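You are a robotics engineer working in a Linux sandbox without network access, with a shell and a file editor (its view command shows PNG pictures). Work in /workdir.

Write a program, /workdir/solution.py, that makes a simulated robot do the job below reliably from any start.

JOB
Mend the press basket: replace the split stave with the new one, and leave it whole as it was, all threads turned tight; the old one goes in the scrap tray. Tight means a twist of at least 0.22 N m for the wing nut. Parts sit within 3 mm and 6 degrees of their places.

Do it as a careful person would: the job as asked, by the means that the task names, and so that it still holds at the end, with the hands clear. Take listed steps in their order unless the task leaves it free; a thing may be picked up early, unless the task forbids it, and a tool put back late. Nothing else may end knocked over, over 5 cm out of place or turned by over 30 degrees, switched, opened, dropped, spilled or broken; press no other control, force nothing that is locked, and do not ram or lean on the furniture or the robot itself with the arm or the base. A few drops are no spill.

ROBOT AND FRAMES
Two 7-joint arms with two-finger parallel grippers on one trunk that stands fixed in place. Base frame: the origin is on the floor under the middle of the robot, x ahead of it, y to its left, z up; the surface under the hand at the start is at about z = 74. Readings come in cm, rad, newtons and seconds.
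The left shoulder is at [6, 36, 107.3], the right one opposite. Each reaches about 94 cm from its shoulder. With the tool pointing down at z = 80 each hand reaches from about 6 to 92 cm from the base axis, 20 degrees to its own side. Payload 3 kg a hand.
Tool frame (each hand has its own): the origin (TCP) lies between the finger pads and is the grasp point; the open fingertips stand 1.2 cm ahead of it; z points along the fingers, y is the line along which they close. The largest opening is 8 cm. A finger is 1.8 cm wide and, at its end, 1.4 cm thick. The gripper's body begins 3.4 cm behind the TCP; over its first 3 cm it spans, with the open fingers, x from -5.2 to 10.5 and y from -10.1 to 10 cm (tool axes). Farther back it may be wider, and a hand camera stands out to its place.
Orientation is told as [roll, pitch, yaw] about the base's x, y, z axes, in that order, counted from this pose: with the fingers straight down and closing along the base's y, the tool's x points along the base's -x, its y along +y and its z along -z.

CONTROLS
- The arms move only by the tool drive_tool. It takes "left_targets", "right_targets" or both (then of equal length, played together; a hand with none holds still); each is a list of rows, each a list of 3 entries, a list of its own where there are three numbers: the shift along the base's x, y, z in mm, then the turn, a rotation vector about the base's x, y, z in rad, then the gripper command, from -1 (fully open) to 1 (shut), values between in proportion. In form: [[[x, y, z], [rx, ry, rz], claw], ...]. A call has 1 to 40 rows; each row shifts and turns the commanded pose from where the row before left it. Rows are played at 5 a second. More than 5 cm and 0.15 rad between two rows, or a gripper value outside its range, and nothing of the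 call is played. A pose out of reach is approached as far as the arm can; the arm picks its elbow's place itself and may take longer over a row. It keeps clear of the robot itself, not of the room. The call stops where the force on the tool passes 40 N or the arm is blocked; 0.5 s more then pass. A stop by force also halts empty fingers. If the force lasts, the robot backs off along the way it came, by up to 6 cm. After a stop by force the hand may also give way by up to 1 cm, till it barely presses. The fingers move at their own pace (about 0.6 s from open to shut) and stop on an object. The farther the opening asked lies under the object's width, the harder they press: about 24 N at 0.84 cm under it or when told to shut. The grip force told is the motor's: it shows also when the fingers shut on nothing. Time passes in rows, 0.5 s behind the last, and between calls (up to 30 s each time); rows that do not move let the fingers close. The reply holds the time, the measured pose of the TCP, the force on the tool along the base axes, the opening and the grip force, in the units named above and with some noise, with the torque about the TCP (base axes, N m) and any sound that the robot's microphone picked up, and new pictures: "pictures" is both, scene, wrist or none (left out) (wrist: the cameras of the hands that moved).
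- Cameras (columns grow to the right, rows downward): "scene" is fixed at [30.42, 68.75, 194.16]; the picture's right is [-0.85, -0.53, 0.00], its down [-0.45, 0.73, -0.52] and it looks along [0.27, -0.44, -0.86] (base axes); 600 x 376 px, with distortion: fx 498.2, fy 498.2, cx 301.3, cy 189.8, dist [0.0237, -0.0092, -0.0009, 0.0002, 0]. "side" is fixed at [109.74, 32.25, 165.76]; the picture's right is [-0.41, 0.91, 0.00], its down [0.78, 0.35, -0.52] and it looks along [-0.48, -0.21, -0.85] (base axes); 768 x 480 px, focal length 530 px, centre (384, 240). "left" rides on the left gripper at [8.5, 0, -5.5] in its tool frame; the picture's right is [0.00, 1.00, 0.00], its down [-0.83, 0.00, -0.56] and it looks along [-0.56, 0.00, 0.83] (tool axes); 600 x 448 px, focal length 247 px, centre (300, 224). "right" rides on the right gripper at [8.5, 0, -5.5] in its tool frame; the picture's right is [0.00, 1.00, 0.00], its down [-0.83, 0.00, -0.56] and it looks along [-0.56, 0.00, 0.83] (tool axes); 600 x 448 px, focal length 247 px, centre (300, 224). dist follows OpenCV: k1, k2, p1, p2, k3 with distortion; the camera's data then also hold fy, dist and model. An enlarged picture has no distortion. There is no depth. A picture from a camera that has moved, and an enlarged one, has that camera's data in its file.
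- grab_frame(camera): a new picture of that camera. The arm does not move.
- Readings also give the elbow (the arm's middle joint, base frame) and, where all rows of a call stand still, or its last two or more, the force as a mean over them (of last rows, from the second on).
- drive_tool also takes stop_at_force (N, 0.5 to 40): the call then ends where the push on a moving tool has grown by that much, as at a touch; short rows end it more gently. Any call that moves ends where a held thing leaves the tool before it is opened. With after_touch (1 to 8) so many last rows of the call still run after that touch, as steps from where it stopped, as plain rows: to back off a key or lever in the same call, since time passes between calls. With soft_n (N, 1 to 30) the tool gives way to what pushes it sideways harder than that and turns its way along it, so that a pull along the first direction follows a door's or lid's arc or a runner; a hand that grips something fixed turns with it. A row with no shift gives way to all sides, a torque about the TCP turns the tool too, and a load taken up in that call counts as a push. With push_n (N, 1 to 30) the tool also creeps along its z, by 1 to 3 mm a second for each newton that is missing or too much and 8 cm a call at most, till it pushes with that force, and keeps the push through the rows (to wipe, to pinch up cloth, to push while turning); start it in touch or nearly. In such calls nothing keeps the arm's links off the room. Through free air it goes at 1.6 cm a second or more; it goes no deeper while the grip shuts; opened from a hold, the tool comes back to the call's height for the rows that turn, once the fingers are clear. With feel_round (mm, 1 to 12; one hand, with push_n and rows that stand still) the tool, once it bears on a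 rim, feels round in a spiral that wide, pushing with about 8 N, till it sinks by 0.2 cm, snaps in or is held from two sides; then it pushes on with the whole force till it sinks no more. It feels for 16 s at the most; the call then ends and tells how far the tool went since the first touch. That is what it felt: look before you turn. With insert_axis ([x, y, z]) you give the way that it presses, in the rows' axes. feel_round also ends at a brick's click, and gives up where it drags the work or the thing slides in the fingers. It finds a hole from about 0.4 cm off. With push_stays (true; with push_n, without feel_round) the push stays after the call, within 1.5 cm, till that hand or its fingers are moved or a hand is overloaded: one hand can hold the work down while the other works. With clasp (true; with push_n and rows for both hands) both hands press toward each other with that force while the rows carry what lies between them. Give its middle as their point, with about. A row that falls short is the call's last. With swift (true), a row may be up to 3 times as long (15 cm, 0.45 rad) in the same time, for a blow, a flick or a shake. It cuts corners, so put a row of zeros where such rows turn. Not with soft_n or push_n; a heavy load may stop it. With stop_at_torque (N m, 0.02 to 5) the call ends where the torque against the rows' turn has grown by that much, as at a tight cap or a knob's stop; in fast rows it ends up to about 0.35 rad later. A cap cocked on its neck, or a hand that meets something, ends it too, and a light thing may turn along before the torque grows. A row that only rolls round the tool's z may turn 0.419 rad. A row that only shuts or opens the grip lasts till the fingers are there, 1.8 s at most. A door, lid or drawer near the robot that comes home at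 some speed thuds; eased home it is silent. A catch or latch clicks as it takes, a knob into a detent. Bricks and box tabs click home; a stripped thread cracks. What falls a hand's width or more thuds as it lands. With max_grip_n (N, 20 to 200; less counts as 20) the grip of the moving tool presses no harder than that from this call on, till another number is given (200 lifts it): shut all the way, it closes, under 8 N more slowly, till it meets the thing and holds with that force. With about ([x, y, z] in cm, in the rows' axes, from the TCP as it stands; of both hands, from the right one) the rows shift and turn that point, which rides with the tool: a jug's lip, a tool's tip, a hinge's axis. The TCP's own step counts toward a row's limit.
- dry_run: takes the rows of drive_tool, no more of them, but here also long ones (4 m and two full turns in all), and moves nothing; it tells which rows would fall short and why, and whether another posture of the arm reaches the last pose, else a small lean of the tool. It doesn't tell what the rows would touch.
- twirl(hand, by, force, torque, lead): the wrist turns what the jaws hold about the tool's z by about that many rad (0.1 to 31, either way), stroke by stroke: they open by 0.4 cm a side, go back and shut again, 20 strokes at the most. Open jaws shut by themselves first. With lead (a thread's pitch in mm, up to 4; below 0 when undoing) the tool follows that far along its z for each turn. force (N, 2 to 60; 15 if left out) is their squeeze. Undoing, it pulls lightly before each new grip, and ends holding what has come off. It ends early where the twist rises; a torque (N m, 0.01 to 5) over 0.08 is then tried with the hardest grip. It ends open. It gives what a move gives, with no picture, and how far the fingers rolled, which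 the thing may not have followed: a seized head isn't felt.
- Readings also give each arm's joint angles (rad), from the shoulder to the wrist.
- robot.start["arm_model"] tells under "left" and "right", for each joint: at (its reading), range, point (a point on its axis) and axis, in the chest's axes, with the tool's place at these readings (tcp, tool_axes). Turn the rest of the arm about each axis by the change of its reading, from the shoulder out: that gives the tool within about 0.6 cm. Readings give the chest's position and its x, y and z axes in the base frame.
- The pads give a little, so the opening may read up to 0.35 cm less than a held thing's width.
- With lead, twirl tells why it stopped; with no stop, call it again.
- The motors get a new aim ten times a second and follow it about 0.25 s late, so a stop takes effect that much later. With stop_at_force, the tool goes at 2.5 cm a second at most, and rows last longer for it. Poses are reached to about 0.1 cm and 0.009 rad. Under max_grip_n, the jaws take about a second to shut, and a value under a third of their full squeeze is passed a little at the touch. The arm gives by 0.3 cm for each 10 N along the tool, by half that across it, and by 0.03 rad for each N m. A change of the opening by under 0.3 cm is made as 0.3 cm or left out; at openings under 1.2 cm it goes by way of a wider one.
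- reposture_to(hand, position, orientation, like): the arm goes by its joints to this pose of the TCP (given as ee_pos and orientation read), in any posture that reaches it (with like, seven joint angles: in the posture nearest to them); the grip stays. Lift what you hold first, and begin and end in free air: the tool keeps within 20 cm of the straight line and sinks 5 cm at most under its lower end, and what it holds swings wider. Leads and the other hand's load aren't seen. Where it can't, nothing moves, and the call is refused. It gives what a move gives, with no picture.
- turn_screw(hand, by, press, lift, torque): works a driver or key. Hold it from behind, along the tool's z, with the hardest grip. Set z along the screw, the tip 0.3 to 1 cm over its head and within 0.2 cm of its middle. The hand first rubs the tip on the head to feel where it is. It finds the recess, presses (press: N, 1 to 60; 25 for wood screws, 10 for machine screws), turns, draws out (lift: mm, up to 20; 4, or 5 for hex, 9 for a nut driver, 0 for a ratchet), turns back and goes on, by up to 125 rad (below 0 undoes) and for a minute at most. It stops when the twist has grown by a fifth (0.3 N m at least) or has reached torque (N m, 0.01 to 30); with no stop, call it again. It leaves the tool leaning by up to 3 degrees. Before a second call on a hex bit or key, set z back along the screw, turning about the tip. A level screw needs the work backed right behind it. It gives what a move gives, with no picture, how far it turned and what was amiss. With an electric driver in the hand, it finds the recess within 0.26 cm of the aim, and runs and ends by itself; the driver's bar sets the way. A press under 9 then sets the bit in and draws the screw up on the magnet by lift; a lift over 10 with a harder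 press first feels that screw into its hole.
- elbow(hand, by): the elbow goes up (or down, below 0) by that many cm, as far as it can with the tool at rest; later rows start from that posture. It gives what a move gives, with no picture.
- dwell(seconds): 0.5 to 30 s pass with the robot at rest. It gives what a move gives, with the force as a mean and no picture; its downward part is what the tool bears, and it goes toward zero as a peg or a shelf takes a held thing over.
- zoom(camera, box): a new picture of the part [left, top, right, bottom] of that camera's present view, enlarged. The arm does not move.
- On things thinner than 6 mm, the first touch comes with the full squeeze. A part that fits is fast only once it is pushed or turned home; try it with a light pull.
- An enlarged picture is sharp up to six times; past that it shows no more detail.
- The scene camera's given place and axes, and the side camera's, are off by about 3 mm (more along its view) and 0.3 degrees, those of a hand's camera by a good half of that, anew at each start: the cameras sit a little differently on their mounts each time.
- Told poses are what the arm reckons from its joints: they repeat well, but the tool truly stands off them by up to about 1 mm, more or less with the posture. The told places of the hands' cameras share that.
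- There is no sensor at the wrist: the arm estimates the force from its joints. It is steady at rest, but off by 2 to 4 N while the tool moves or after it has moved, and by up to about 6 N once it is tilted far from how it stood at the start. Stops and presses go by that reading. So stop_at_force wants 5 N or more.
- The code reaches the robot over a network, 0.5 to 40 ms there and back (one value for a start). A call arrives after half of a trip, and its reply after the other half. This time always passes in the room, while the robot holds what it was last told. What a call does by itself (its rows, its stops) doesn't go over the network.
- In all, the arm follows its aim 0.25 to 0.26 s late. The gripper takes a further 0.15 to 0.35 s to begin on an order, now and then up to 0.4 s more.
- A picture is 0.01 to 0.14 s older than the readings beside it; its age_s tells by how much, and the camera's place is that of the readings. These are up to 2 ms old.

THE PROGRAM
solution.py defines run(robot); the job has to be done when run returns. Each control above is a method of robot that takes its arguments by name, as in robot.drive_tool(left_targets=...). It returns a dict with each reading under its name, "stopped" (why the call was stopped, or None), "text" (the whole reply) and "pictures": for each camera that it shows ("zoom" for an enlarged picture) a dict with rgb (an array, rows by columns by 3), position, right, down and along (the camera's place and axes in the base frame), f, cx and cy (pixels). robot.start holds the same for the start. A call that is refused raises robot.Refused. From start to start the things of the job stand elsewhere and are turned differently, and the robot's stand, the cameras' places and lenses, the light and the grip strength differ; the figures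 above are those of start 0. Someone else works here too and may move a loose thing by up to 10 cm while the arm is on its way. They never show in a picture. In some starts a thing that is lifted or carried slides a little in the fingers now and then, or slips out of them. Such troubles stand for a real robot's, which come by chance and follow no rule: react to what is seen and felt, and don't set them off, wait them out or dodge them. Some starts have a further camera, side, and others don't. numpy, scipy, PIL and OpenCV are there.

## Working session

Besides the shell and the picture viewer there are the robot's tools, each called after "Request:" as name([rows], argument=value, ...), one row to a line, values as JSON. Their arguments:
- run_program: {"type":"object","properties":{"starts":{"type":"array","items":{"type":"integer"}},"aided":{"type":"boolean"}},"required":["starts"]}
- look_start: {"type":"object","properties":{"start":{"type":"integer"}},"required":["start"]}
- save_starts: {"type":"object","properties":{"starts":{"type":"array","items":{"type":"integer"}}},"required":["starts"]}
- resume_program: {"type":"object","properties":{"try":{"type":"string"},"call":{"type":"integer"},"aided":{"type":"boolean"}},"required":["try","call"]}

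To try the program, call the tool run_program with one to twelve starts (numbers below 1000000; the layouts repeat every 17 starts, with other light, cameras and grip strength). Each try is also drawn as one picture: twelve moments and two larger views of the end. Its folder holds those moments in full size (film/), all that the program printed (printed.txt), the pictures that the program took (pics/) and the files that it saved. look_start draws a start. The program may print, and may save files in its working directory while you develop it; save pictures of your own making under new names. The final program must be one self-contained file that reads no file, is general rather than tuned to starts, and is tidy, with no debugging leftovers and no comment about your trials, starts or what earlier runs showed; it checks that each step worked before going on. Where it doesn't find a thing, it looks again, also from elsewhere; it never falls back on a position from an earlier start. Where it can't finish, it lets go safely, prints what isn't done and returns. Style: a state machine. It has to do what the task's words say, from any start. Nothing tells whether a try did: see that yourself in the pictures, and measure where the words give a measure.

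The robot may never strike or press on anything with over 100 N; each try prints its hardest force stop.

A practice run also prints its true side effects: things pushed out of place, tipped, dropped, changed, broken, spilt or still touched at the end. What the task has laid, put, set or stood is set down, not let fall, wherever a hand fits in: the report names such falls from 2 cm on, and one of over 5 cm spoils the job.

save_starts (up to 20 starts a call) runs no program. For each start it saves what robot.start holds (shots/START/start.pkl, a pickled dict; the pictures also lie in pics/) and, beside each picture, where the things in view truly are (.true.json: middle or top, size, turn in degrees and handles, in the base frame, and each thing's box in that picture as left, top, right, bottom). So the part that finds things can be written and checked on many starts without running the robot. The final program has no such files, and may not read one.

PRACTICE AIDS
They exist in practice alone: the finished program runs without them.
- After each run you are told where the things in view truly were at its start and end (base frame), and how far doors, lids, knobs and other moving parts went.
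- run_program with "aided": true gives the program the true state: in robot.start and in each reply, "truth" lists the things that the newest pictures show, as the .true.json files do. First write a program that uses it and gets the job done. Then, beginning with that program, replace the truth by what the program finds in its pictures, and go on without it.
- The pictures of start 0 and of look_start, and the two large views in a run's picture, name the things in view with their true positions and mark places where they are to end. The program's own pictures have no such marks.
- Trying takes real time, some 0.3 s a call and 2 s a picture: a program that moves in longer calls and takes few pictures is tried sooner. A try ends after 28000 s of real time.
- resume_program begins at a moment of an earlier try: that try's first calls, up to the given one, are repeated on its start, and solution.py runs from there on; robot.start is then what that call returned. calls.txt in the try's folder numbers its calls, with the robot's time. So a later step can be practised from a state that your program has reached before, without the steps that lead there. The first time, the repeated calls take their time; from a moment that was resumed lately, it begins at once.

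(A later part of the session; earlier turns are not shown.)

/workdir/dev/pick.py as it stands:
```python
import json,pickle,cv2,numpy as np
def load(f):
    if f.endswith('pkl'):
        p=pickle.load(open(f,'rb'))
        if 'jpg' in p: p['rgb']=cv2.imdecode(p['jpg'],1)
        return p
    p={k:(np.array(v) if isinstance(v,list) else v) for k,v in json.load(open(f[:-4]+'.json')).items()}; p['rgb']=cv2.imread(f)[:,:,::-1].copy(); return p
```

```bash
cd /workdir && cat src/80_job.py
```

```text
# --------------------------------------------------------------------------------------
# The job
# --------------------------------------------------------------------------------------
TIGHT_AIM = 0.6  # N m: well over the 0.22 asked, as the arm's estimate of the twist is coarse
VISITS = 8  # how often one state may be entered for one rod


class Job(Handler):
    """Each state does one step, checks it, and returns the state that follows."""

    def __init__(self, robot):
        super().__init__(robot)
        self.rod = 0
        self.slot = None
        self.scrapped = False
        self.tight = set(self.nuts)
        self.interrupted = None
        self.setbacks = Counter()

    @property
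    def nut(self):
        return self.nuts[self.rod]

    def survey(self):
        for ahead in (52, 64, 40):
            views = self.survey_views(ahead)
            middle = np.array([62, 0, self.level])
            if not self.pick_out(self.basket, views, middle, 55, (1.0, 1.0, 1.0, 0, 0, 0.3)):
                continue
            self.level = middle[2] = self.basket.pose.p[2]
            if self.pick_out(self.tray, views, middle, 55) and self.pick_out(self.holder, views, middle + HOLDER_SEAT * Z, 55):
                self.new.pose = self.holder.pose
                self.first_survey = ahead, views
                self.map_table(views)
                return self.unscrew
        raise Trouble("the basket, the new stave and the scrap tray were not all found")

    # Taking the basket apart
    def sight_nut(self, grip, wrist_turn):
        """Measures the nut on its rod from just above; gives the tool's pose for this grip."""
        arm, nut = self.arm, self.nut

        def vantage(basket):
            place = basket * self.mounted[nut]
            return arm.facing(place(5.6 * Z), place.yaw + grip, wrist_turn)

        for _ in range(3):
            self.sight(self.basket, vantage)
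            place = self.mounted[nut]
            view = arm.look((self.basket.pose * place)(nut.middle), nut.span)
            fit = self.measure_on_basket(nut, view, turned_copies(place, 8), (0.2, 0.2, 0.3, 0, 0, 0.3), 0.6)
            if fit.support < 0.45 or length((fit.pose.p - place.p)[:2]) > 0.5:
                self.unmount(nut)
                nut.astray = True
                raise Trouble("the wing nut is not on its rod")
            self.mount(nut, on_rod(self.rod, fit.pose.p[2], fit.pose.yaw))
            goal = arm.facing(nut.pose(NUT_GRIP * Z), nut.pose.yaw + grip, arm.wrist_turn(arm.goal))
            if abs(arm.wrist_turn(goal) - wrist_turn) < PI / 2 + 0.1:
                break
        return goal

    def let_nut_go(self, grip):
        """Leaves the nut on its rod, and notes how it is turned there."""
        on_basket = self.basket.pose.inverse() * upright(self.arm.pose.p - NUT_GRIP * Z, self.arm.pose.yaw - grip)
        self.mount(self.nut, on_rod(self.rod, on_basket.p[2], on_basket.yaw))
        self.arm.jaws(opening_for(NUT_SPAN)).rest().step(3.9 * Z, pace=2).play()

    def nut_comes_off(self):
        """A light pull tells whether the thread still holds the nut."""
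        arm = self.arm
        arm.rest().play()
        seat, height = arm.goal, arm.pose.p[2]
        arm.step(0.2 * Z).rest().play()
        if arm.pose.p[2] - height > 0.11 and not arm.step(1.4 * Z, pace=0.25).play(stop_at_force=8):
            return True
        arm.move(seat).play()
        return False

    def unscrew(self):
        nut = self.nut
        if nut not in self.mounted:
            return self.park_nut
        arm = self.take_hand((self.basket.pose * self.mounted[nut]).p)
        if nut in self.tight:
            arm.pinch(self.sight_nut(BY_HUB, -0.9), NUT_HUB, nut.name, opening_for(NUT_SPAN))
            seized = arm.roll(1.7, 0.2).rest().play(stop_at_torque=1.1)
            self.let_nut_go(BY_HUB)
            if seized:
                raise Trouble("the wing nut does not turn")
            self.tight.remove(nut)
        arm.pinch(self.sight_nut(BY_WINGS, -1.0), NUT_SPAN, nut.name)
        to_go = (NUT_PERCH - self.mounted[nut].p[2]) / THREAD_PITCH * 2
        stroke = PI / 2 - arm.wrist_turn(arm.goal)
        for count in range(22):
            arm.roll(stroke)
            if count > min(to_go - 3, 9) and self.nut_comes_off():
                nut.pose = upright(arm.pose(NUT_GRIP * Z), arm.pose.yaw - BY_WINGS)
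                arm.carry(nut, nut.grips[0])
                self.unmount(nut)
                return self.park_nut
            rise = THREAD_PITCH * stroke / (2 * PI) if count < to_go else 0.0
            arm.rest().jaws(opening_for(NUT_SPAN)).roll(-PI).step(rise * Z).jaws(0).rest().play()
            stroke = PI
            if abs(arm.width - NUT_SPAN) > 0.3:
                raise Trouble("the wing nut did not follow the fingers")
        raise Trouble("the wing nut does not come off")

    def park_nut(self):
        self.put_aside(self.nut)
        if self.new in self.mounted:
            return self.perch_nut
        if self.rod == 0:
            self.rod = 1
            return self.unscrew
        return self.lift_hoop

    def lift_hoop(self):
        hoop = self.hoop
        if hoop in self.mounted:
            hoop.pose = self.basket.pose * HOOP_ON_BASKET
            arm, grip = self.choose_grip(hoop, turned_copies(self.hoop_spot))
            self.put_to_work(arm)
            view = self.sight(self.basket, lambda basket: (basket * HOOP_ON_BASKET * grip.tool).shifted(4.5 * Z))
            if self.measure_on_basket(hoop, view, [HOOP_ON_BASKET], (0.2, 0.2, 0.2, 0, 0, 0.03)).support < 0.45:
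                raise Trouble("the hoop is not to be seen on the basket")
            self.take(hoop, grip)
        return self.park_hoop

    def park_hoop(self):
        self.put_aside(self.hoop)
        return self.find_split_stave if self.slot is None else self.straighten_staves

    # The staves
    def find_split_stave(self):
        view = self.sight(self.basket, self.overview)
        tops = np.array([(self.basket.pose * slot)(rectangle(0.7, 0.2, STAVE_LENGTH)) for slot in SLOTS])
        sound = view.spread(view.colour("wood"), tops)[0].mean(1)
        order = np.argsort(sound)
        if sound[order[1]] - sound[order[0]] < 0.3:
            raise Trouble("no one stave stands out as the split one")
        self.slot = int(order[0])
        self.unmount(self.staves[self.slot])
        self.staves[self.slot] = self.new
        self.mount(self.old, SLOTS[self.slot])
        if abs(wrap((self.basket.pose * SLOTS[self.slot]).yaw - self.new.pose.yaw)) > PI / 2:
            self.new.pose = self.new.pose * HALF_TURN
        return self.pull_stave

    def pull_stave(self):
        old, slot = self.old, SLOTS[self.slot]

        def grip_at(arm, basket):
            return arm.facing((basket * slot)(STAVE_GRIP * Z), (basket * slot).yaw)

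        def ease(arm):
            laying = plan_laying(self, arm, Pose(STAVE_GRIP * Z, TOOL_DOWN))[0]
            return min(arm.ease(grip_at(arm, self.basket.pose)), laying, 4) + 0.5 * (arm is self.arm)

        if old in self.mounted:
            arm = self.put_to_work(max(self.arms, key=ease))
            view = self.sight(self.basket, lambda basket: grip_at(arm, basket).shifted(6.5 * Z))
            if self.measure_stave(old, view)[0] < 0.3:
                old.pose = self.basket.pose * slot
            self.take(old, max(old.grips[:2], key=lambda grip: (old.pose * grip.tool).R[:, 0] @ arm.goal.R[:, 0]))
        return self.scrap_stave

    def over_tray(self, tray):
        return self.overview(tray.shifted(-3 * flat(self.arm.heading(tray.p))))

    def tip_into_tray(self):
        """Lays down a stave that is held upright; tells whether the arm has a way to."""
        arm = self.arm
        margin, path, lying = plan_laying(self, arm, arm.hold)
        if margin < 0:
            return False
        arm.move(Pose(at_height(path[0].p, arm.goal.p[2]), path[0].R)).move(path[0].shifted(3.6 * Z), 3).play()
        arm.move(path[0].shifted(-1.0 * Z), 0.4).play(stop_at_force=6)
        if abs(arm.pose.p[2] - path[0].p[2]) > 0.8:
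            raise Trouble("the split stave did not come down on the tray's floor")
        for pose in path[1:]:
            arm.move(pose, 0.5)
        arm.rest().play()
        arm.release(14)
        self.old.pose = lying
        return True

    def lower_into_tray(self):
        """Sets down a stave that is held lying; tells whether the arm has a way to."""
        rests = [rest for rest in self.old.rests if rest[0] == 0]
        place = self.choose_place(self.tray.pose.shifted(TRAY_FLOOR * Z), rests, np.arange(12) * 2 * STEP)
        if place:
            self.set_down(place)
        return bool(place)

    def scrap_stave(self):
        if not self.holds(self.old):
            floor = self.tray.pose.shifted(TRAY_FLOOR * Z)
            self.pick_up(self.old, [upright(floor.p, k * PI / 2) * rest for _, rest in self.old.rests for k in range(4)])
        self.sight(self.tray, self.over_tray)
        self.arm.check_hold()
        if self.tip_into_tray() if self.arm.grip.usual else self.lower_into_tray():
            return self.check_scrap
        self.park()
        return self.scrap_stave

    def check_scrap(self):
        old, tray = self.old, self.tray
        self.take_hand(tray.pose.p)
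        view = self.sight(tray, self.over_tray)
        floor = tray.pose(TRAY_FLOOR * Z)
        tries = [old.pose] + [pose for _, pose in likely_poses([view], old.shape, ON_ITS_SIDE[:2], floor, 6)]
        fit = max((fit_about(Pose(pose(old.middle)), [view], old.shape, pose, ON_TABLE, 1.0, [tray.solid()])
                   for pose in tries), key=merit)
        corners = (tray.pose.inverse() * fit.pose)(STAVE_CORNERS)
        old.astray = True
        if merit(fit) < 0.4 or np.any(abs(corners[:, :2]) > TRAY_HALF):
            return self.scrap_stave
        old.pose, self.scrapped = fit.pose, True
        return self.set_new_stave

    def set_new_stave(self):
        slot = SLOTS[self.slot]
        arm = self.fetch(self.new, self.basket.pose * slot)

        def over_pocket(basket):
            return arm.tool_for(arm.place_for(basket * slot)).shifted((CLEAR - STAVE_GRIP - STAVE_SEAT) * Z)

        outward = (ROUND_BASKET + 1 - STAVE_CIRCLE) * unit(at_height(slot.p, 0))
        self.sight(self.basket, lambda basket: over_pocket(basket).shifted(basket.R @ outward))
        self.sight(self.basket, over_pocket)
        if not (arm.check_hold() and arm.insert(arm.place_for(self.basket.pose * slot))):
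            raise Trouble("the new stave did not go into its pocket")
        arm.release()
        self.mount(self.new, slot)
        return self.straighten_staves

    def stand_staves_up(self, view):
        """Pinches upright the staves that the view shows leaning; tells whether there were any."""
        leaning = [slot for stave, slot in zip(self.staves, SLOTS) if self.measure_stave(stave, view)[1] > 0.3]
        for slot in leaning:
            top = (self.basket.pose * slot).shifted(STAVE_GRIP * Z)
            arm = self.take_hand(top.p)
            grip = arm.facing(top.p, top.yaw)
            self.go(grip.shifted(4.5 * Z))
            arm.pinch(grip, STAVE_THICKNESS, "leaning stave", opening=4.8)
            arm.release()
        return bool(leaning)

    def straighten_staves(self):
        """A stave left leaning would miss the groove under the hoop."""
        view = self.sight(self.basket, self.overview)
        if self.measure_stave(self.new, view)[0] < 0.35:
            self.unmount(self.new)
            self.new.astray = True
            return self.set_new_stave
        return self.straighten_staves if self.stand_staves_up(view) else self.seat_hoop

    # Putting the basket together
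    def seat_hoop(self):
        arm = self.fetch(self.hoop, self.basket.pose * HOOP_ON_BASKET)
        self.sight(self.basket, lambda basket: arm.tool_for(arm.place_for(basket * HOOP_ON_BASKET)).shifted(4.8 * Z))
        if not (arm.check_hold() and abs(arm.lower(arm.place_for(self.basket.pose * HOOP_ON_BASKET), 8)) < 0.35):
            raise Trouble("the hoop did not go down over the rods and the staves")
        arm.release()
        self.mount(self.hoop, HOOP_ON_BASKET)
        return self.check_hoop

    def check_hoop(self):
        view = self.sight(self.basket, self.overview)
        fit = self.measure_on_basket(self.hoop, view, [HOOP_ON_BASKET], (0.2, 0.2, 0.3, 0.03, 0.03, 0.03))
        if fit.support < 0.45 or fit.pose.p[2] + STAVE_CIRCLE * fit.pose.tilt > HOOP_SEAT + 0.35:
            self.unmount(self.hoop)
            self.hoop.astray = True
            return self.park_hoop
        self.rod = 0
        return self.perch_nut

    def perch_nut(self):
        """Sets the nut on the tip of its rod."""
        perch = on_rod(self.rod, NUT_PERCH)
        arm = self.fetch(self.nut, self.basket.pose * perch)
        self.sight(self.basket, lambda basket: arm.tool_for(arm.place_for(basket * perch)).shifted(2.8 * Z))
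        seen = arm.check_hold()
        rod = self.basket.pose * on_rod(self.rod, 0)
        fit = fit_shape([arm.look(rod(ROD_TOP * Z), 4.0)], ROD_TIP, rod, (0.1, 0.1, 0, 0, 0, 0), 0.25)
        shift = fit.pose.p - rod.p if fit.support > 0.4 else np.zeros(3)
        if not (seen and arm.insert(arm.place_for(self.basket.pose * perch).shifted(shift))):
            raise Trouble("the wing nut did not go onto its rod")
        arm.release(3.9)
        self.mount(self.nut, on_rod(self.rod, NUT_PERCH, self.nut.pose.yaw - self.basket.pose.yaw))
        return self.tighten

    def nip_up(self, idle):
        """Turns on in small steps while the nut resists; gives the twist that it ends with."""
        arm, twists = self.arm, []
        while arm.wrist_turn(arm.goal) > -2.6:
            arm.roll(-0.025 if twists and twists[-1] > TIGHT_AIM else -0.05).rest().play()
            twists.append(arm.twist - idle)
            if len(twists) >= 3 and not 0.1 < np.mean(twists[-3:]) < TIGHT_AIM:
                break
        return np.mean(twists[-3:]) if len(twists) >= 3 else 0.0

    def tighten(self):
        nut = self.nut
        if nut not in self.mounted:
            return self.perch_nut
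        arm = self.take_hand((self.basket.pose * self.mounted[nut]).p)
        arm.pinch(self.sight_nut(BY_HUB, 1.0), NUT_HUB, nut.name, opening_for(NUT_SPAN))
        to_go = self.mounted[nut].p[2] - NUT_SEAT
        grip = arm.goal
        stroke = arm.wrist_turn(grip) + PI / 2
        idle = [arm.twist]
        arm.step(-0.12 * Z).play()
        for _ in range(22):
            left = stroke
            while left > 0.05:
                before = arm.goal.yaw
                if not arm.roll(-left, 0.4 if to_go > 0.2 else 0.2).rest().play(stop_at_torque=0.45):
                    break
                if self.nip_up(np.median(idle)) >= TIGHT_AIM:
                    self.let_nut_go(BY_HUB)
                    self.tight.add(nut)
                    return self.check_nut
                left -= (before - arm.goal.yaw + 0.1) % (2 * PI) - 0.1
            sunk = min(THREAD_PITCH * stroke / (2 * PI), max(to_go, 0))
            to_go -= sunk
            grip = Pose(grip.p - sunk * Z, turn((PI - stroke) * Z) @ grip.R)
            arm.jaws(opening_for(NUT_SPAN)).roll((grip.yaw - arm.goal.yaw) % (2 * PI)).move(grip)
            arm.jaws(0).rest().step(-0.12 * Z).play()
            idle.append(arm.twist)
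            stroke = PI
            if abs(arm.width - NUT_HUB) > 0.7:
                raise Trouble("the wing nut did not follow the fingers")
        raise Trouble("the wing nut does not get tight")

    def check_nut(self):
        if self.nut not in self.mounted:
            return self.perch_nut
        self.sight_nut(BY_HUB, self.arm.wrist_turn(self.arm.goal))
        if self.mounted[self.nut].p[2] > NUT_SEAT + 0.35:
            return self.unscrew
        if self.rod == 0:
            self.rod = 1
            return self.perch_nut
        return None

    # The machine
    def recover(self):
        """Frees the hand after a step that failed; a load that keeps failing is set down to be taken anew."""
        arm, state = self.arm, self.interrupted
        if arm and arm.load:
            arm.step(min(4, max(0, self.level + CLEAR - arm.goal.p[2])) * Z, pace=1).play()
            if self.setbacks[state, self.rod] % 2 == 0:
                self.park()
                return self.straighten_staves if state == self.seat_hoop else state
        elif arm:
            arm.release()
        return state

    def give_up(self):
        checks = [(self.scrapped, "the split stave is not in the scrap tray"),
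                  (self.new in self.mounted, "the new stave is not in the basket"),
                  (self.hoop in self.mounted, "the hoop is not on the basket"),
                  (all(nut in self.tight and nut in self.mounted for nut in self.nuts), "not both wing nuts are tight")]
        print("Not done: " + ("; ".join(text for done, text in checks if not done) or "the last check"))
        if self.arm and self.arm.load:
            self.attempt(self.park)
        if self.arm and self.arm.load:
            self.attempt(self.lower_anywhere)

    def lower_anywhere(self):
        self.arm.step((self.level - self.arm.goal.p[2]) * Z, pace=0.5).play(stop_at_force=6)
        self.arm.release()

    def attempt(self, step, *arguments):
        """Runs a step; if it fails, says why and returns the state that recovers."""
        try:
            return step(*arguments)
        except Trouble as trouble:
            print(f"{step.__name__}: {trouble}")
            for arm in self.arms:
                arm.rows, arm.goal = [], arm.pose
            if step != self.recover:
                self.interrupted = step
            self.setbacks[self.interrupted, self.rod] += 1
            return self.recover

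    def work(self):
        state, visits = self.survey, Counter()
        while state:
            visits[state, self.rod] += 1
            if visits[state, self.rod] > (4 * VISITS if state == self.recover else VISITS):
                self.give_up()
                break
            state = self.attempt(state)
        for arm in sorted(self.arms, key=lambda arm: arm is not self.arm):
            self.attempt(self.withdraw, arm)


def run(robot):
    Job(robot).work()
```

```bash
cd /workdir && cat dev/build.sh dev/devlog.py dev/lg.sh dev/ed.py dev/fk.sh; cat dev/fake.py
```

```text
#!/bin/sh
# build.sh [final | extra files]
cd /workdir
if [ "$1" = final ]; then cat src/[0-9]*.py > solution.py; else
cat src/[0-9]*.py dev/devlog.py "$@" > solution.py; fi
python -m pyflakes solution.py 2>/dev/null; python -c "import ast;ast.parse(open('solution.py').read())"


# ---- development logging (not part of the final program)
import pickle, time, sys, traceback, os
LOG=open(os.environ.get('FAKE_LOG','log.txt'),'w'); SAVE='FAKE_LOG' not in os.environ
def log(*a): print(*a,file=LOG,flush=True)
_call=Link.call
def _r(v,n=2): return np.round(np.asarray(v,float),n).tolist()
def _truth(link): return [(t['name'],t.get('centre',t.get('top')),t['yaw'],t.get('tilt')) for t in (getattr(link,'truth',None) or []) if t['name']!='stave' or t.get('tilt')]
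def _logged(self,control,**k):
    Link.last=self
    r=_call(self,control,**k); self.n=getattr(self,'n',0)+1
    if 'truth' in r: self.truth=r['truth']
    if 'left_ee_pos' in r:
        hs=[h for h in('left','right') if h+'_targets' in k or k.get('hand')==h] or ['left']
        for h in hs:
            g=lambda n:r[h+'_'+n]
            extra=[l[:200] for l in r['text'].split('\n') if l and not l.startswith(('left_','right_','chest','time_s','stopped in')) and 'joints allow' not in l]
            log('#%d'%self.n,h[0],'t',r['time_s'],g('ee_pos'),g('orientation'),'F',g('force'),'T',g('torque')[2],'w',g('grip_width'),'q7',g('joint angles')[6],{a:b for a,b in k.items() if 'targets' not in a} or '',(r['stopped'] or '')[:130],extra or '')
    elif r.get('pictures'): self.pic=dict(next(iter(r['pictures'].values())))
    return r
Link.call=_logged
_look=Arm.look
def _looked(self,*a,**k):
    v=_look(self,*a,**k); p=self.link.pic; who=sys._getframe(1).f_code.co_name
    p.update(tag=who,tcp=self.pose.p,R=self.pose.R,width=self.width,hand=self.side,truth=getattr(self.link,'truth',None),mount=self.mount,tone=self.table_tone,
             load=self.load and self.load.name,hold=self.load and (self.hold.p,self.hold.R))
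    if SAVE:
        p['jpg']=cv2.imencode('.png',p.pop('rgb'),[cv2.IMWRITE_PNG_COMPRESSION,1])[1]
        pickle.dump(p,open('pic_%03d_%s.pkl'%(self.link.n,who),'wb'))
    log('#%d'%self.link.n,'look',who,'f',round(v.focal),_truth(self.link))
    return v
Arm.look=_looked
def _show(x):
    if isinstance(x,Fit): return '%s sup %.2f n %d %s'%(_show(x.pose),x.support,x.count,_r(x.mount,4) if x.mount is not None and x.mount.any() else '')
    if isinstance(x,Pose): return '%s yaw %.1f tilt %.1f'%(_r(x.p),math.degrees(x.yaw),math.degrees(x.tilt))
    if isinstance(x,Arm): return x.side
    if isinstance(x,Grip): return 'grip(%s w%.1f usual %s)'%(_show(x.tool),x.width,x.usual)
    if isinstance(x,(list,tuple)): return '['+'; '.join(map(_show,x[:6]))+']'
    if isinstance(x,(np.ndarray,float,np.floating)): return str(_r(x))
    return str(x)
_depth=[0]
def _wrapfit(name):
    f=globals()[name]
    def g(*a,**k):
        t0=time.process_time(); _depth[0]+=1
        try: r=f(*a,**k)
        finally: _depth[0]-=1
        if not _depth[0]: log('     ',name,sys._getframe(1).f_code.co_name,_show(r),'%.1fs'%(time.process_time()-t0))
        return r
    globals()[name]=g
for _n in('fit_shape','best_fit','fit_standing','fit_about','fit_any_way','likely_poses'): _wrapfit(_n)
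def _wrapstate(cls,name,show=False):
    f=getattr(cls,name)
    def g(self,*a,**k):
        t0=time.process_time()
        if not show: log('==',name,*[x.name for x in a if isinstance(x,Part)])
        try: r=f(self,*a,**k)
        except Trouble as e:
            log('!!',name,e)
            raise
        if show: log('      ->',name,_show(r),(_r(self.hold.p),_r(turn_vector(self.hold.R@TOOL_DOWN),3)) if name=='check_hold' else '','%.1fs'%(time.process_time()-t0))
        return r
    g.__name__=name; setattr(cls,name,g)
for _n in 'survey unscrew park_nut lift_hoop park_hoop find_split_stave pull_stave scrap_stave check_scrap set_new_stave straighten_staves seat_hoop check_hoop perch_nut tighten check_nut recover give_up calibrate search_standing search_loose inspect pick_up park'.split():
    if hasattr(Job,_n): _wrapstate(Job,_n)
for _c,_n in((Arm,'lower'),(Arm,'check_hold'),(Job,'nip_up'),(Bench,'free_spot'),(Bench,'measure_stave'),(Job,'nut_comes_off'),(Job,'choose_grip'),(Job,'choose_place'),(Job,'still_there')):
    if hasattr(_c,_n): _wrapstate(_c,_n,True)
_run=run
def run(robot):
    try: _run(robot)
    except Exception: log(traceback.format_exc()); raise
    log('END')
#!/bin/sh
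# lg.sh run range : log without truth lists
sed -e "s/ \[('.*$//" -e 's/stopped in row \([0-9]*\) ([a-z]* hand): the \([a-z]*\) .*/STOP r\1 \2/' -e "s/'stop_at_//" /workdir/runs/$1/log.txt | sed -n "$2" | cut -c1-${W:-170}
def sub(f,a,b):
    f='/workdir/src/'+f; s=open(f).read(); assert s.count(a)==1,(f,s.count(a),a); open(f,'w').write(s.replace(a,b))
def between(f,a,b,new):
    f='/workdir/src/'+f; s=open(f).read(); i=s.index(a); j=s.index(b,i+1) if b else len(s); open(f,'w').write(s[:i]+new+s[j:])
#!/bin/sh
# lines of "layout seed opts" on stdin
xargs -P2 -L1 sh -c 'python /workdir/dev/fake.py "$@" 2>&1 | cut -c1-200 | uniq | tail -${N:-8}' _
"""Rough offline stand-in for the robot: kinematics-free tool, toy contacts, flat-shaded renderer. Logic tests only."""
import sys,os,glob,pickle,json,time
LAY,SEED=int(sys.argv[1]),int(sys.argv[2]); OPT=dict(a.split('=') for a in sys.argv[3:])
os.environ['FAKE_LOG']=f'/tmp/fake_{LAY}_{SEED}.log'; os.environ['OMP_NUM_THREADS']=os.environ['OPENBLAS_NUM_THREADS']='1'
for f in sorted(glob.glob('/workdir/src/[0-9]*.py'))+['/workdir/dev/devlog.py']: exec(compile(open(f).read(),f,'exec'))
cv2.setNumThreads(1)
from scipy.spatial import HalfspaceIntersection
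from scipy.optimize import linprog
rng=np.random.default_rng(SEED)
_V={}
def verts(pl):
    k=pl.tobytes()
    if k not in _V:
        c=linprog([0,0,0,-1],A_ub=np.column_stack([pl[:,:3],np.ones(len(pl))]),b_ub=-pl[:,3],bounds=[(None,None)]*4).x[:3]
        _V[k]=HalfspaceIntersection(pl,c).intersections
    return _V[k]
RGB=dict(table=(95,68,48),red=(115,26,28),brass=(190,135,35),wood=(190,135,70),old=(112,88,66),grey=(105,98,92),white=(210,195,170),dark=(45,42,40),steel=(150,140,135))
class Ob:
    def __init__(s,name,planes,col,pose,pts=None): s.name,s.planes,s.col,s.pose,s.pts=name,planes,col,pose,pts; s.rod=None; s.shape=Shape(planes)
def pts_of(sh): return sh.edges.point
class Fake:
    class Refused(Exception): pass
    def __init__(s):
        st=s.start=pickle.load(open(f'/workdir/shots/{LAY}/start.pkl','rb')); s.t=0
        T={t['name']:t for f in glob.glob(f'/workdir/shots/{LAY}/pics/*.true.json') for t in json.load(open(f))['things']}
        P=lambda n,z: upright([*T[n].get('centre',T[n].get('top'))[:2],z],math.radians(T[n]['yaw']))
        B=s.B=P('juice pan',74)
        s.near=max(25,min(B.p[0]-20,P('new stave',0).p[0]-12,P('basket scrap',0).p[0]-14))
        s.table=Ob('table',solid_shape([block(35,65,70,74,(s.near+35,5))],20).planes,'table',Pose())
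        s.pan=Ob('pan',PAN.planes[:47],'red',B); s.rods=Ob('rods',PAN.planes[47:],'steel',B)
        s.tray=Ob('tray',TRAY_WALLS.planes,'grey',P('basket scrap',74)); s.holder=Ob('holder',HOLDER.planes,'white',P('new stave',74.8))
        s.card=Ob('card',solid_shape([block(7,15,0,8)],20).planes,'white',upright(B.p+(30,10,0),0))
        s.hoop=Ob('hoop',HOOP.planes,'red',B*HOOP_ON_BASKET,pts_of(HOOP))
        s.nuts=[Ob('nut%d'%i,NUT.planes,'brass',B*on_rod(i,NUT_SEAT),pts_of(NUT)) for i in (0,1)]
        for i,n in enumerate(s.nuts): n.rod,n.th=i,0.
        s.k=int(np.argmin([length((B*sl).p[:2]-P('split stave',0).p[:2]) for sl in SLOTS]))
        s.staves=[Ob('old' if i==s.k else 'stave',STAVE.planes,'old' if i==s.k else 'wood',B*sl,pts_of(STAVE)) for i,sl in enumerate(SLOTS)]
        s.old=s.staves[s.k]; s.new=Ob('new',STAVE.planes,'wood',s.holder.pose,pts_of(STAVE))
        s.obs=[s.table,s.pan,s.rods,s.tray,s.holder,s.card,s.hoop,*s.nuts,*s.staves,s.new]
        s.h={}
        for h in('left','right'):
            p=Pose(st[h+'_ee_pos'],Rotation.from_euler('xyz',st[h+'_orientation']).as_matrix()@TOOL_DOWN)
            s.h[h]=type('H',(),dict(cmd=p,pose=p,w=8.,held=None,hold=None,tq=0.,carry=0))()
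        s.slips=[x.split(':') for x in OPT.get('slip','').split(',') if x]   # name:nth carry:rest
        s.moves=[x for x in OPT.get('move','').split(',') if x]; s.carries=Counter(); s.bumps=set()
    def reply(s,stopped=None):
        r=dict(time_s=round(s.t,1),stopped=stopped,text='',pictures={})
        for h,H in s.h.items():
            r.update({h+'_ee_pos':_r(H.pose.p),h+'_orientation':_r(Rotation.from_matrix(H.pose.R@TOOL_DOWN).as_euler('xyz'),3),h+'_force':[0,0,0],h+'_torque':[0,0,round(H.tq,2)],h+'_grip_width':round(H.w,2),h+'_joint angles':[0]*7})
        return r
    def depth(s,pts,o): return -o.shape.distance(o.pose.inverse()(pts)).min()
    def blocked(s,H,pose):
        o=H.held; fing=pose(np.vstack([block(.9,.7,-.7,1.2,(0,sd*(H.w/2+.75))) for sd in(1,-1)]))
        for q in s.obs:
            if q is not o and (q is s.table or length(q.pose.p-pose.p)<25) and s.depth(fing,q)>.1: return 'fingers on '+q.name
        if not o: return None
        P=pose*H.hold; L=s.B.inverse()*P; pts=P(o.pts); skip=[o]
        if o in s.nuts:
            for i in(0,1):
                if length((L.p-on_rod(i,0).p)[:2])<.12 and L.tilt<.15:
                    skip.append(s.rods)
                    if L.p[2]<NUT_PERCH-.03 and o.rod is None: return 'perch'
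                elif length((L.p-on_rod(i,0).p)[:2])<1.2 and L.p[2]<ROD_TOP-.15 and L.p[2]>10: return 'rod tip'
        elif o is s.hoop:
            if length(L.p[:2])<.2 and abs(wrap(L.yaw,PI))<.03:
                skip+=[s.rods,*s.staves,s.new]
                if L.p[2]<HOOP_SEAT-.02: return 'seat'
        else:
            for fr,q in((s.B*SLOTS[s.k],s.pan),(s.holder.pose,s.holder)):
                M=fr.inverse()*P
                if length(M.p[:2])<.2 and abs(wrap(M.yaw,PI))<.1:
                    skip.append(q)
                    if M.p[2]<-.02: return 'pocket'
        for q in s.obs:
            if q not in skip and (q is s.table or length(q.pose.p-P.p)<25) and s.depth(pts,q)>.03: return o.name+' on '+q.name
    def settle(s,o,how=None):
        P=o.pose; L=s.B.inverse()*P; sh={s.hoop:HOOP,**{n:NUT for n in s.nuts}}.get(o,STAVE)
        if how is None:
            if o.rod is not None: return
            if o in s.nuts:
                for i in(0,1):
                    if length((L.p-on_rod(i,0).p)[:2])<.15 and abs(L.p[2]-NUT_PERCH)<.2:
                        o.rod=i; th=(NUT_PERCH-NUT_SEAT)/THREAD_PITCH*2*PI; o.th=th+wrap(L.yaw-th); s.place_nut(o); return
            if o is s.hoop and length(L.p[:2])<.3 and L.p[2]>9: o.pose=s.B*upright(HOOP_SEAT*Z,round(L.yaw/PI)*PI); return
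            if sh is STAVE:
                for fr in (s.B*SLOTS[s.k],s.holder.pose):
                    if length((fr.inverse()*P).p[:2])<.3 and P.tilt<.2: o.pose=fr; return
                    if length((fr.inverse()*P*END_OVER_END).p[:2])<.3 and P.tilt>3: o.pose=fr; return
            fall=P(o.pts)[:,2].min()-74
            if fall>.7: print('LET FALL',o.name,round(fall,1))
        c=P(o.pts).mean(0)
        if how is not None:
            rot={'up':0*X,'x':PI/2*X,'y':PI/2*Y,'down':PI*X,'z':2*PI/3*X}[how]
            for _ in range(200):
                o.pose=upright(at_height(c+rng.normal(0,2+_*.1,3),74),rng.uniform(0,7))*sh.resting(rot)
                if s.depth(o.pose(o.pts),s.table)>-.1 and o.pose.p[0]>s.near+6 and all(s.depth(o.pose(o.pts),q)<-.3 for q in s.obs if q not in(o,s.table)) and length((o.pose.p-s.B.p)[:2])>11.5: break
            return
        up=P.R[2]; 
        if sh is HOOP: k=2
        elif sh is NUT: k=2 if abs(up[2])>.8 else 1
        else: k=2 if abs(up[2])>.99 else int(abs(up[1])>abs(up[0]))
        a=P.R[:,k]*np.sign(up[k]); ax=np.cross(a,Z); R=turn(unit(ax)*math.asin(min(1,length(ax))))@P.R
        if sh is STAVE and k!=2:
            lo=P(o.pts); c=lo[lo[:,2]<lo[:,2].min()+.3].mean(0)+(4.7*unit(at_height(P.R[:,2],0))*np.sign(up[2]) if abs(up[2])>.1 else 0)
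        q=Pose(R=R)(o.pts); intray=np.all(abs(s.tray.pose.inverse()(c)[:2])<TRAY_HALF)
        o.pose=Pose(at_height(c-q.mean(0),74+.4*intray-q[:,2].min()),R)
    def place_nut(s,o): o.pose=s.B*on_rod(o.rod,NUT_SEAT+THREAD_PITCH*o.th/2/PI,o.th)
    def grip(s,H,claw):
        want=4*(1-claw)
        if H.held:
            if want>H.w+.1: o,H.held=H.held,None; H.tq=0; s.settle(o)
            else: return
        if want>=H.w: H.w=want; return
        g=np.stack(np.meshgrid(np.linspace(-.8,.8,5),np.arange(-H.w/2,H.w/2,.05),np.linspace(-.6,1.1,6),indexing='ij'),-1).reshape(-1,3)
        for o in s.obs:
            if o.pts is None or length(o.pose.p-H.pose.p)>14: continue
            y=g[o.shape.contains(o.pose.inverse()(H.pose(g))),1]
            if len(y):
                H.w=y.max()-y.min(); H.held=o
                if o.rod is None: o.pose=o.pose.shifted(-H.pose.R[:,1]*(y.max()+y.min())/2)
                H.hold=H.pose.inverse()*o.pose; H.carry=0; H.counted=False; s.t+=.6; return
        H.w=want
    def drive_tool(s,left_targets=None,right_targets=None,stop_at_force=None,stop_at_torque=None,**k):
        h='left' if left_targets else 'right'; H=s.h[h]; rows=left_targets or right_targets; assert 1<=len(rows)<=40
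        for sh,ro,c in rows:
            roll=length(np.cross(ro,H.cmd.R[:,2]))<1e-3 and length(sh)<1e-6
            if length(sh)>50 or length(ro)>(.419 if roll else .15) or abs(c)>1: raise s.Refused('row too long %s %s'%(sh,ro))
        s.t+=.5; tq0=H.tq
        for i,(sh,ro,c) in enumerate(rows):
            s.t+=max(.2,length(sh)/25 if stop_at_force else 0); s.grip(H,c); sh=np.array(sh)/10; ro=np.array(ro)
            n=max(1,math.ceil(length(sh)/(.08 if stop_at_force else .6)))
            for _ in range(n):
                if not(sh.any() or ro.any()): break
                H.cmd=Pose(H.cmd.p+sh/n,turn(ro/n)@H.cmd.R); o=H.held; why=None
                if o and o.rod is not None:
                    o.th+=ro[2]/n; top=(NUT_PERCH-NUT_SEAT)/THREAD_PITCH*2*PI
                    if o.th>top+PI: o.th-=2*PI
                    s.place_nut(o); H.tq=.1-1.29*o.th if o.th<0 else 0
                    H.pose=Pose(at_height(H.cmd.p,o.pose.p[2]-(H.hold.p@H.cmd.R.T)[2]),H.cmd.R)
                    if o.th>top-PI and H.cmd.p[2]>H.pose.p[2]+.05: o.rod=None; H.pose=H.cmd
                    why='thread'
                    if stop_at_torque and ro[2]<0 and H.tq-tq0>stop_at_torque: return s.reply('stopped: the torque')
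                else:
                    why=s.blocked(H,H.cmd)
                    if why and o is s.old and not stop_at_force and why in('old on tray','old on table'):
                        for _ in range(60):
                            sg=np.sign(H.hold.R[0,2] if abs(H.hold.R[0,2])>.02 else 1)*0+1
                            c2=[Pose(R=turn(d*.02*Y))*H.hold for d in(1,-1)]; H.hold=max(c2,key=lambda q:(H.cmd*q)(o.pts)[:,2].min())
                            why=s.blocked(H,H.cmd)
                            if not why: break
                    if not why: H.pose=H.cmd
                    if o: o.pose=H.pose*H.hold
                F=30*length(H.cmd.p-H.pose.p)
                if F>(stop_at_force or 40):
                    if not stop_at_force or why.startswith('fingers'): print('CONTACT',why,round(s.t))
                    H.cmd=H.pose; return s.reply('stopped: the force (%s)'%why)
            if i%2==0:
                pts=H.pose(hand_shape(round(H.w)*1.).edges.point); pts=pts[H.pose.inverse()(pts)[:,2]<-.8]
                for q in s.obs:
                    if q is not H.held and (q is s.table or length(q.pose.p-H.pose.p)<35) and s.depth(pts,q)>.25 and (q.name,int(s.t/10)) not in s.bumps:
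                        s.bumps.add((q.name,int(s.t/10))); print('BUMP hand on',q.name,round(s.t),_r(H.pose.p),round(s.depth(pts,q),1))
            o=H.held
            if o and o.rod is None and length(sh[:2])>1:
                H.carry+=length(sh[:2])
                if H.carry>9 and not H.counted:
                    H.counted=True; s.carries[o.name]+=1
                    for nm,nth,how in s.slips:
                        if nm==o.name and int(nth)==s.carries[nm]:
                            H.held=None; H.w=0; s.settle(o,how); log('FAKE slip',o.name,_show(o.pose)); return s.reply('stopped: the held thing left the tool')
            for nm in list(s.moves):
                q=next(q for q in s.obs if q.name==nm)
                if q is not H.held and q.pose.p[2]<74.3 and not H.held and length(sh[:2])>1 and length((q.pose.p-H.pose.p)[:2])<6 and sh@(q.pose.p-H.pose.p)>0:
                    s.moves.remove(nm)
                    if q is s.tray: q.pose=q.pose.shifted((3,-6,0))
                    else: q.pose=q.pose.shifted(7*flat(rng.uniform(0,7))); s.settle(q,'up')
                    log('FAKE moved',nm,_show(q.pose))
        return s.reply()
    def zoom(s,camera,box): return s.grab_frame(camera,box)
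    def grab_frame(s,camera,box=(0,0,600,448)):
        H=s.h[camera]; eye=H.pose*Arm.CAMERA; eye=Pose(eye.p,Rotation.from_matrix(eye.R).as_matrix()); k=600/(box[2]-box[0]); f=247*k; c=(np.array([300,224])-box[:2])*k
        W,Hh=600,448; u,v=np.meshgrid(np.arange(W,dtype='f4')+.5,np.arange(Hh,dtype='f4')+.5)
        rays=np.dstack([(u-c[0])/f,(v-c[1])/f,np.ones_like(u)]).astype('f4'); zb=np.full((Hh,W),1e4,'f4'); im=np.zeros((Hh,W,3),'f4')+(60,30,22)
        fs=finger_shape(max(H.w-.1,0)).planes
        for o in s.obs+[Ob('hand',[p+[0,0,0,.08] for p in fs[1:]],'dark',H.pose)]:
            M=eye.inverse()*o.pose
            for pl in o.planes:
                V=M(verts(pl))
                if V[:,2].max()<1: continue
                if V[:,2].min()>1:
                    px=c+f*V[:,:2]/V[:,2:]; a=np.clip(px.min(0).astype(int),0,(W,Hh)); b=np.clip(px.max(0).astype(int)+1,0,(W,Hh))
                else: a,b=np.array([0,0]),np.array([W,Hh])
                if (b<=a).any(): continue
                n=(pl[:,:3]@M.R.T).astype('f4'); d=(pl[:,3]-n@M.p).astype('f4'); sl=np.s_[a[1]:b[1],a[0]:b[0]]
                rate=rays[sl]@n.T; t=-d/np.where(abs(rate)<1e-7,1e-7,rate); en=np.where(rate<0,t,-1e9); j=en.argmax(-1); t0=en.max(-1)
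                hit=(t0<np.where(rate>=0,t,1e9).min(-1))&(t0>.5)&(t0<zb[sl])
                sh=.62+.38*(n@eye.R.T)@unit(np.array([-.35,.25,1]))
                zb[sl][hit]=t0[hit]; im[sl][hit]=sh[j[hit],None]*np.array(RGB[o.col])
        im=cv2.GaussianBlur(im,(0,0),.6)+rng.normal(0,1.5,im.shape)
        return dict(text='',stopped=None,pictures={camera:dict(rgb=np.clip(im,0,255).astype('u1'),position=eye.p,right=eye.R[:,0],down=eye.R[:,1],along=eye.R[:,2],f=f,cx=c[0],cy=c[1])})
    def verdict(s):
        ok=[n.rod is not None and n.th<-.1 for n in s.nuts]+[length(s.hoop.pose.p-(s.B*HOOP_ON_BASKET).p)<.3,length(s.new.pose.p-(s.B*SLOTS[s.k]).p)<.3,np.all(abs(s.tray.pose.inverse()(s.old.pose(s.old.pts))[:,:2])<TRAY_HALF)]
        return 'OK' if all(ok) else 'FAIL %s'%ok
if __name__=='__main__':
    r=Fake(); t0=time.time(); run(r); print('RESULT',LAY,SEED,OPT,r.verdict(),'sim %.0f real %.0f'%(r.t,time.time()-t0))
```

```bash
cd /workdir; cat dev/lib.py; ls runs
```

```text
import sys,glob,time,os,pickle,json; sys.path.insert(0,'/workdir/dev')
from pick import load
for f in sorted(glob.glob('/workdir/src/[0-9]*.py')): exec(compile(open(f).read(),f,'exec'))
def draw(view,shapes,eye=None,bl=()):
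    im=np.clip(view.image,0,255).astype('u1')[:,:,::-1].copy()
    for shape in shapes:
        pt,px,n,o,c=visible_edges(view,eye or view.eye,shape,Pose(),list(bl)+view.blockers)
        for q,oo in zip(px,o): cv2.circle(im,(int((q[0]-.5)*16),int((q[1]-.5)*16)),14,(0,255,0) if oo else (255,255,0),-1,cv2.LINE_AA,4)
    return im
def tile(ims,n,out='/workdir/dev/t.png',sc=1):
    ims=[cv2.resize(i,None,fx=sc,fy=sc,interpolation=cv2.INTER_AREA if sc<1 else cv2.INTER_NEAREST) for i in ims]
    while len(ims)%n: ims.append(ims[0]*0)
    cv2.imwrite(out,np.vstack([np.hstack(ims[i:i+n]) for i in range(0,len(ims),n)]))
def mkview(p,tone=None,mount=None):
    bl=[finger_shape(p['width']).placed(Pose(p['tcp'],p['R']))]
    return View(p,p.get('mount',np.zeros(6)) if mount is None else mount,p.get('tone',np.zeros(3)) if tone is None else tone,bl)
def tabletone(v):
    t,s=v.spread(tone_of(v.image),level_grid((68,10),45,1,74)[33:58]); return np.median(t[s],0)
def truth(p,n): return [t for t in p['truth'] if t['name']==n]
class Rb: pass
def job(s):
    r=Rb(); r.start=pickle.load(open(f'/workdir/shots/{s%17}/start.pkl','rb')); j=Job(r)
    T={t['name']:t for f in glob.glob(f'/workdir/shots/{s%17}/pics/*.true.json') for t in json.load(open(f))['things']}
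    P=lambda n,z: upright([*T[n].get('centre',T[n].get('top'))[:2],z],math.radians(T[n]['yaw']))
    j.basket.pose=P('juice pan',74); j.tray.pose=P('basket scrap',74); j.new.pose=j.holder.pose=P('new stave',74.8); j.arm=j.arms[0]
    return j
002_start7
003_start7
004_start7
005_start7
006_start0
006_start1
006_start2
006_start3
007_start7
008_start0
008_start1
008_start2
008_start3
008_start4
008_start5
008_start6
008_start7
008_start8
009_start0
009_start1
009_start2
009_start3
009_start5
010_start0
010_start1
010_start2
010_start3
011_start2
012_start10
012_start11
012_start12
012_start13
012_start14
012_start15
012_start4
012_start5
012_start6
012_start7
012_start8
012_start9
```

```bash
cd /workdir && for s in 4 5 6 7 8 9 10 11; do echo "== $s"; grep -E "^!!|nip_up|-> lower|check_scrap" runs/012_start$s/log.txt | cut -c1-110 | awk '{printf "%s | ", $0} END{print ""}' | sed -e 's/  */ /g' -e 's/ [0-9.]*s |/ |/g' | cut -c1-1100; done
```

```text
== 4
 -> lower 0.06 | !! park the left arm fell short of its pose | !! park_nut the left arm fell short of its pose | !! park the left arm fell short of its pose | !! park_nut the left arm fell short of its pose | !! park the left arm fell short of its pose | !! recover the left arm fell short of its pose | !! park the left arm fell short of its pose | !! park_nut the left arm fell short of its pose | !! park the left arm fell short of its pose | !! recover the left arm fell short of its pose | -> lower 0.03 | -> lower -0.02 | !! scrap_stave the left arm fell short of its pose | !! scrap_stave the left arm fell short of its pose | -> lower 0.05 | == check_scrap | likely_poses check_scrap [[0.28; [71.14, -12.87, 75.34] yaw 36.1 tilt 90.0]; [0.22; [76.54, -6.27, 75.34 | -> lower 0.06 | -> lower -0.07 | -> lower 0.03 | -> nip_up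 0.64 | !! perch_nut the left arm fell short of its pose | -> lower 0.01 | -> nip_up 0.62 | 
== 5
 -> lower 0.05 | -> lower 0.01 | -> lower -0.04 | == check_scrap | likely_poses check_scrap [[0.2; [67.48, -30.1, 75.14] yaw 171.3 tilt 90.0]; [0.2; [57.84, -28.17, 75.14] | -> lower 0.05 | -> lower -0.05 | -> lower 0.02 | -> nip_up 0.64 | -> lower -0.02 | -> nip_up 0.75 | 
== 6
 -> lower -0.02 | !! nut_comes_off the left arm fell short of its pose | !! unscrew the left arm fell short of its pose | !! recover the left arm fell short of its pose | -> lower 0.01 | -> lower -0.03 | == check_scrap | likely_poses check_scrap [[0.26; [71.22, -32.98, 75.19] yaw 153.2 tilt 90.0]; [0.22; [69.13, -33.74, 75. | -> lower 0.05 | -> lower -0.04 | -> lower 0.61 | -> lower 0.11 | -> nip_up 0.63 | -> lower -0.07 | -> nip_up 0.65 | 
== 7
 -> lower 0.05 | -> lower 0.05 | -> lower -0.02 | == check_scrap | likely_poses check_scrap [[0.22; [59.86, -30.71, 75.36] yaw 171.3 tilt 90.0]; [0.19; [51.42, -23.98, 75. | -> lower 0.09 | -> lower -0.09 | -> lower 0.05 | -> nip_up 0.61 | -> lower 0.02 | -> nip_up 0.65 | 
== 8
 -> lower 0.03 | -> lower 0.06 | -> lower 0.02 | == check_scrap | likely_poses check_scrap [[0.21; [65.56, -16.19, 75.05] yaw 90.1 tilt 90.0]; [0.21; [66.22, -21.18, 75.0 | -> lower 1.12 | -> lower 0.08 | -> lower -0.05 | -> lower 0.07 | -> nip_up -0.08 | -> nip_up 0.63 | -> lower 0.04 | -> nip_up 0.62 | 
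== 9
 -> lower 0.03 | -> lower 0.02 | -> lower 0.01 | == check_scrap | likely_poses check_scrap [[0.26; [58.85, -27.96, 75.33] yaw 18.0 tilt 90.0]; [0.2; [59.84, -34.88, 75.33 | -> lower 1.13 | -> lower 0.05 | -> lower -0.02 | -> lower 0.05 | -> nip_up 0.6 | -> lower 0.04 | -> nip_up 0.61 | 
== 10
 -> lower 0.02 | -> lower -0.0 | -> lower -0.03 | == check_scrap | likely_poses check_scrap [[0.25; [66.1, -24.16, 75.12] yaw 144.2 tilt 90.0]; [0.21; [66.7, -35.05, 75.12 | -> lower 1.2 | -> lower 0.13 | -> lower -0.05 | -> lower 0.11 | -> nip_up 0.6 | -> lower 0.03 | -> nip_up 0.71 | 
== 11
 -> lower 0.05 | -> lower 0.05 | -> lower 0.07 | == check_scrap | likely_poses check_scrap [[0.2; [72.67, -27.68, 75.08] yaw 72.1 tilt 90.0]; [0.2; [73.83, -20.62, 75.08] | -> lower 0.11 | -> lower -0.04 | -> lower 0.03 | -> nip_up 0.63 | -> lower 0.03 | -> nip_up 0.63 | 
```

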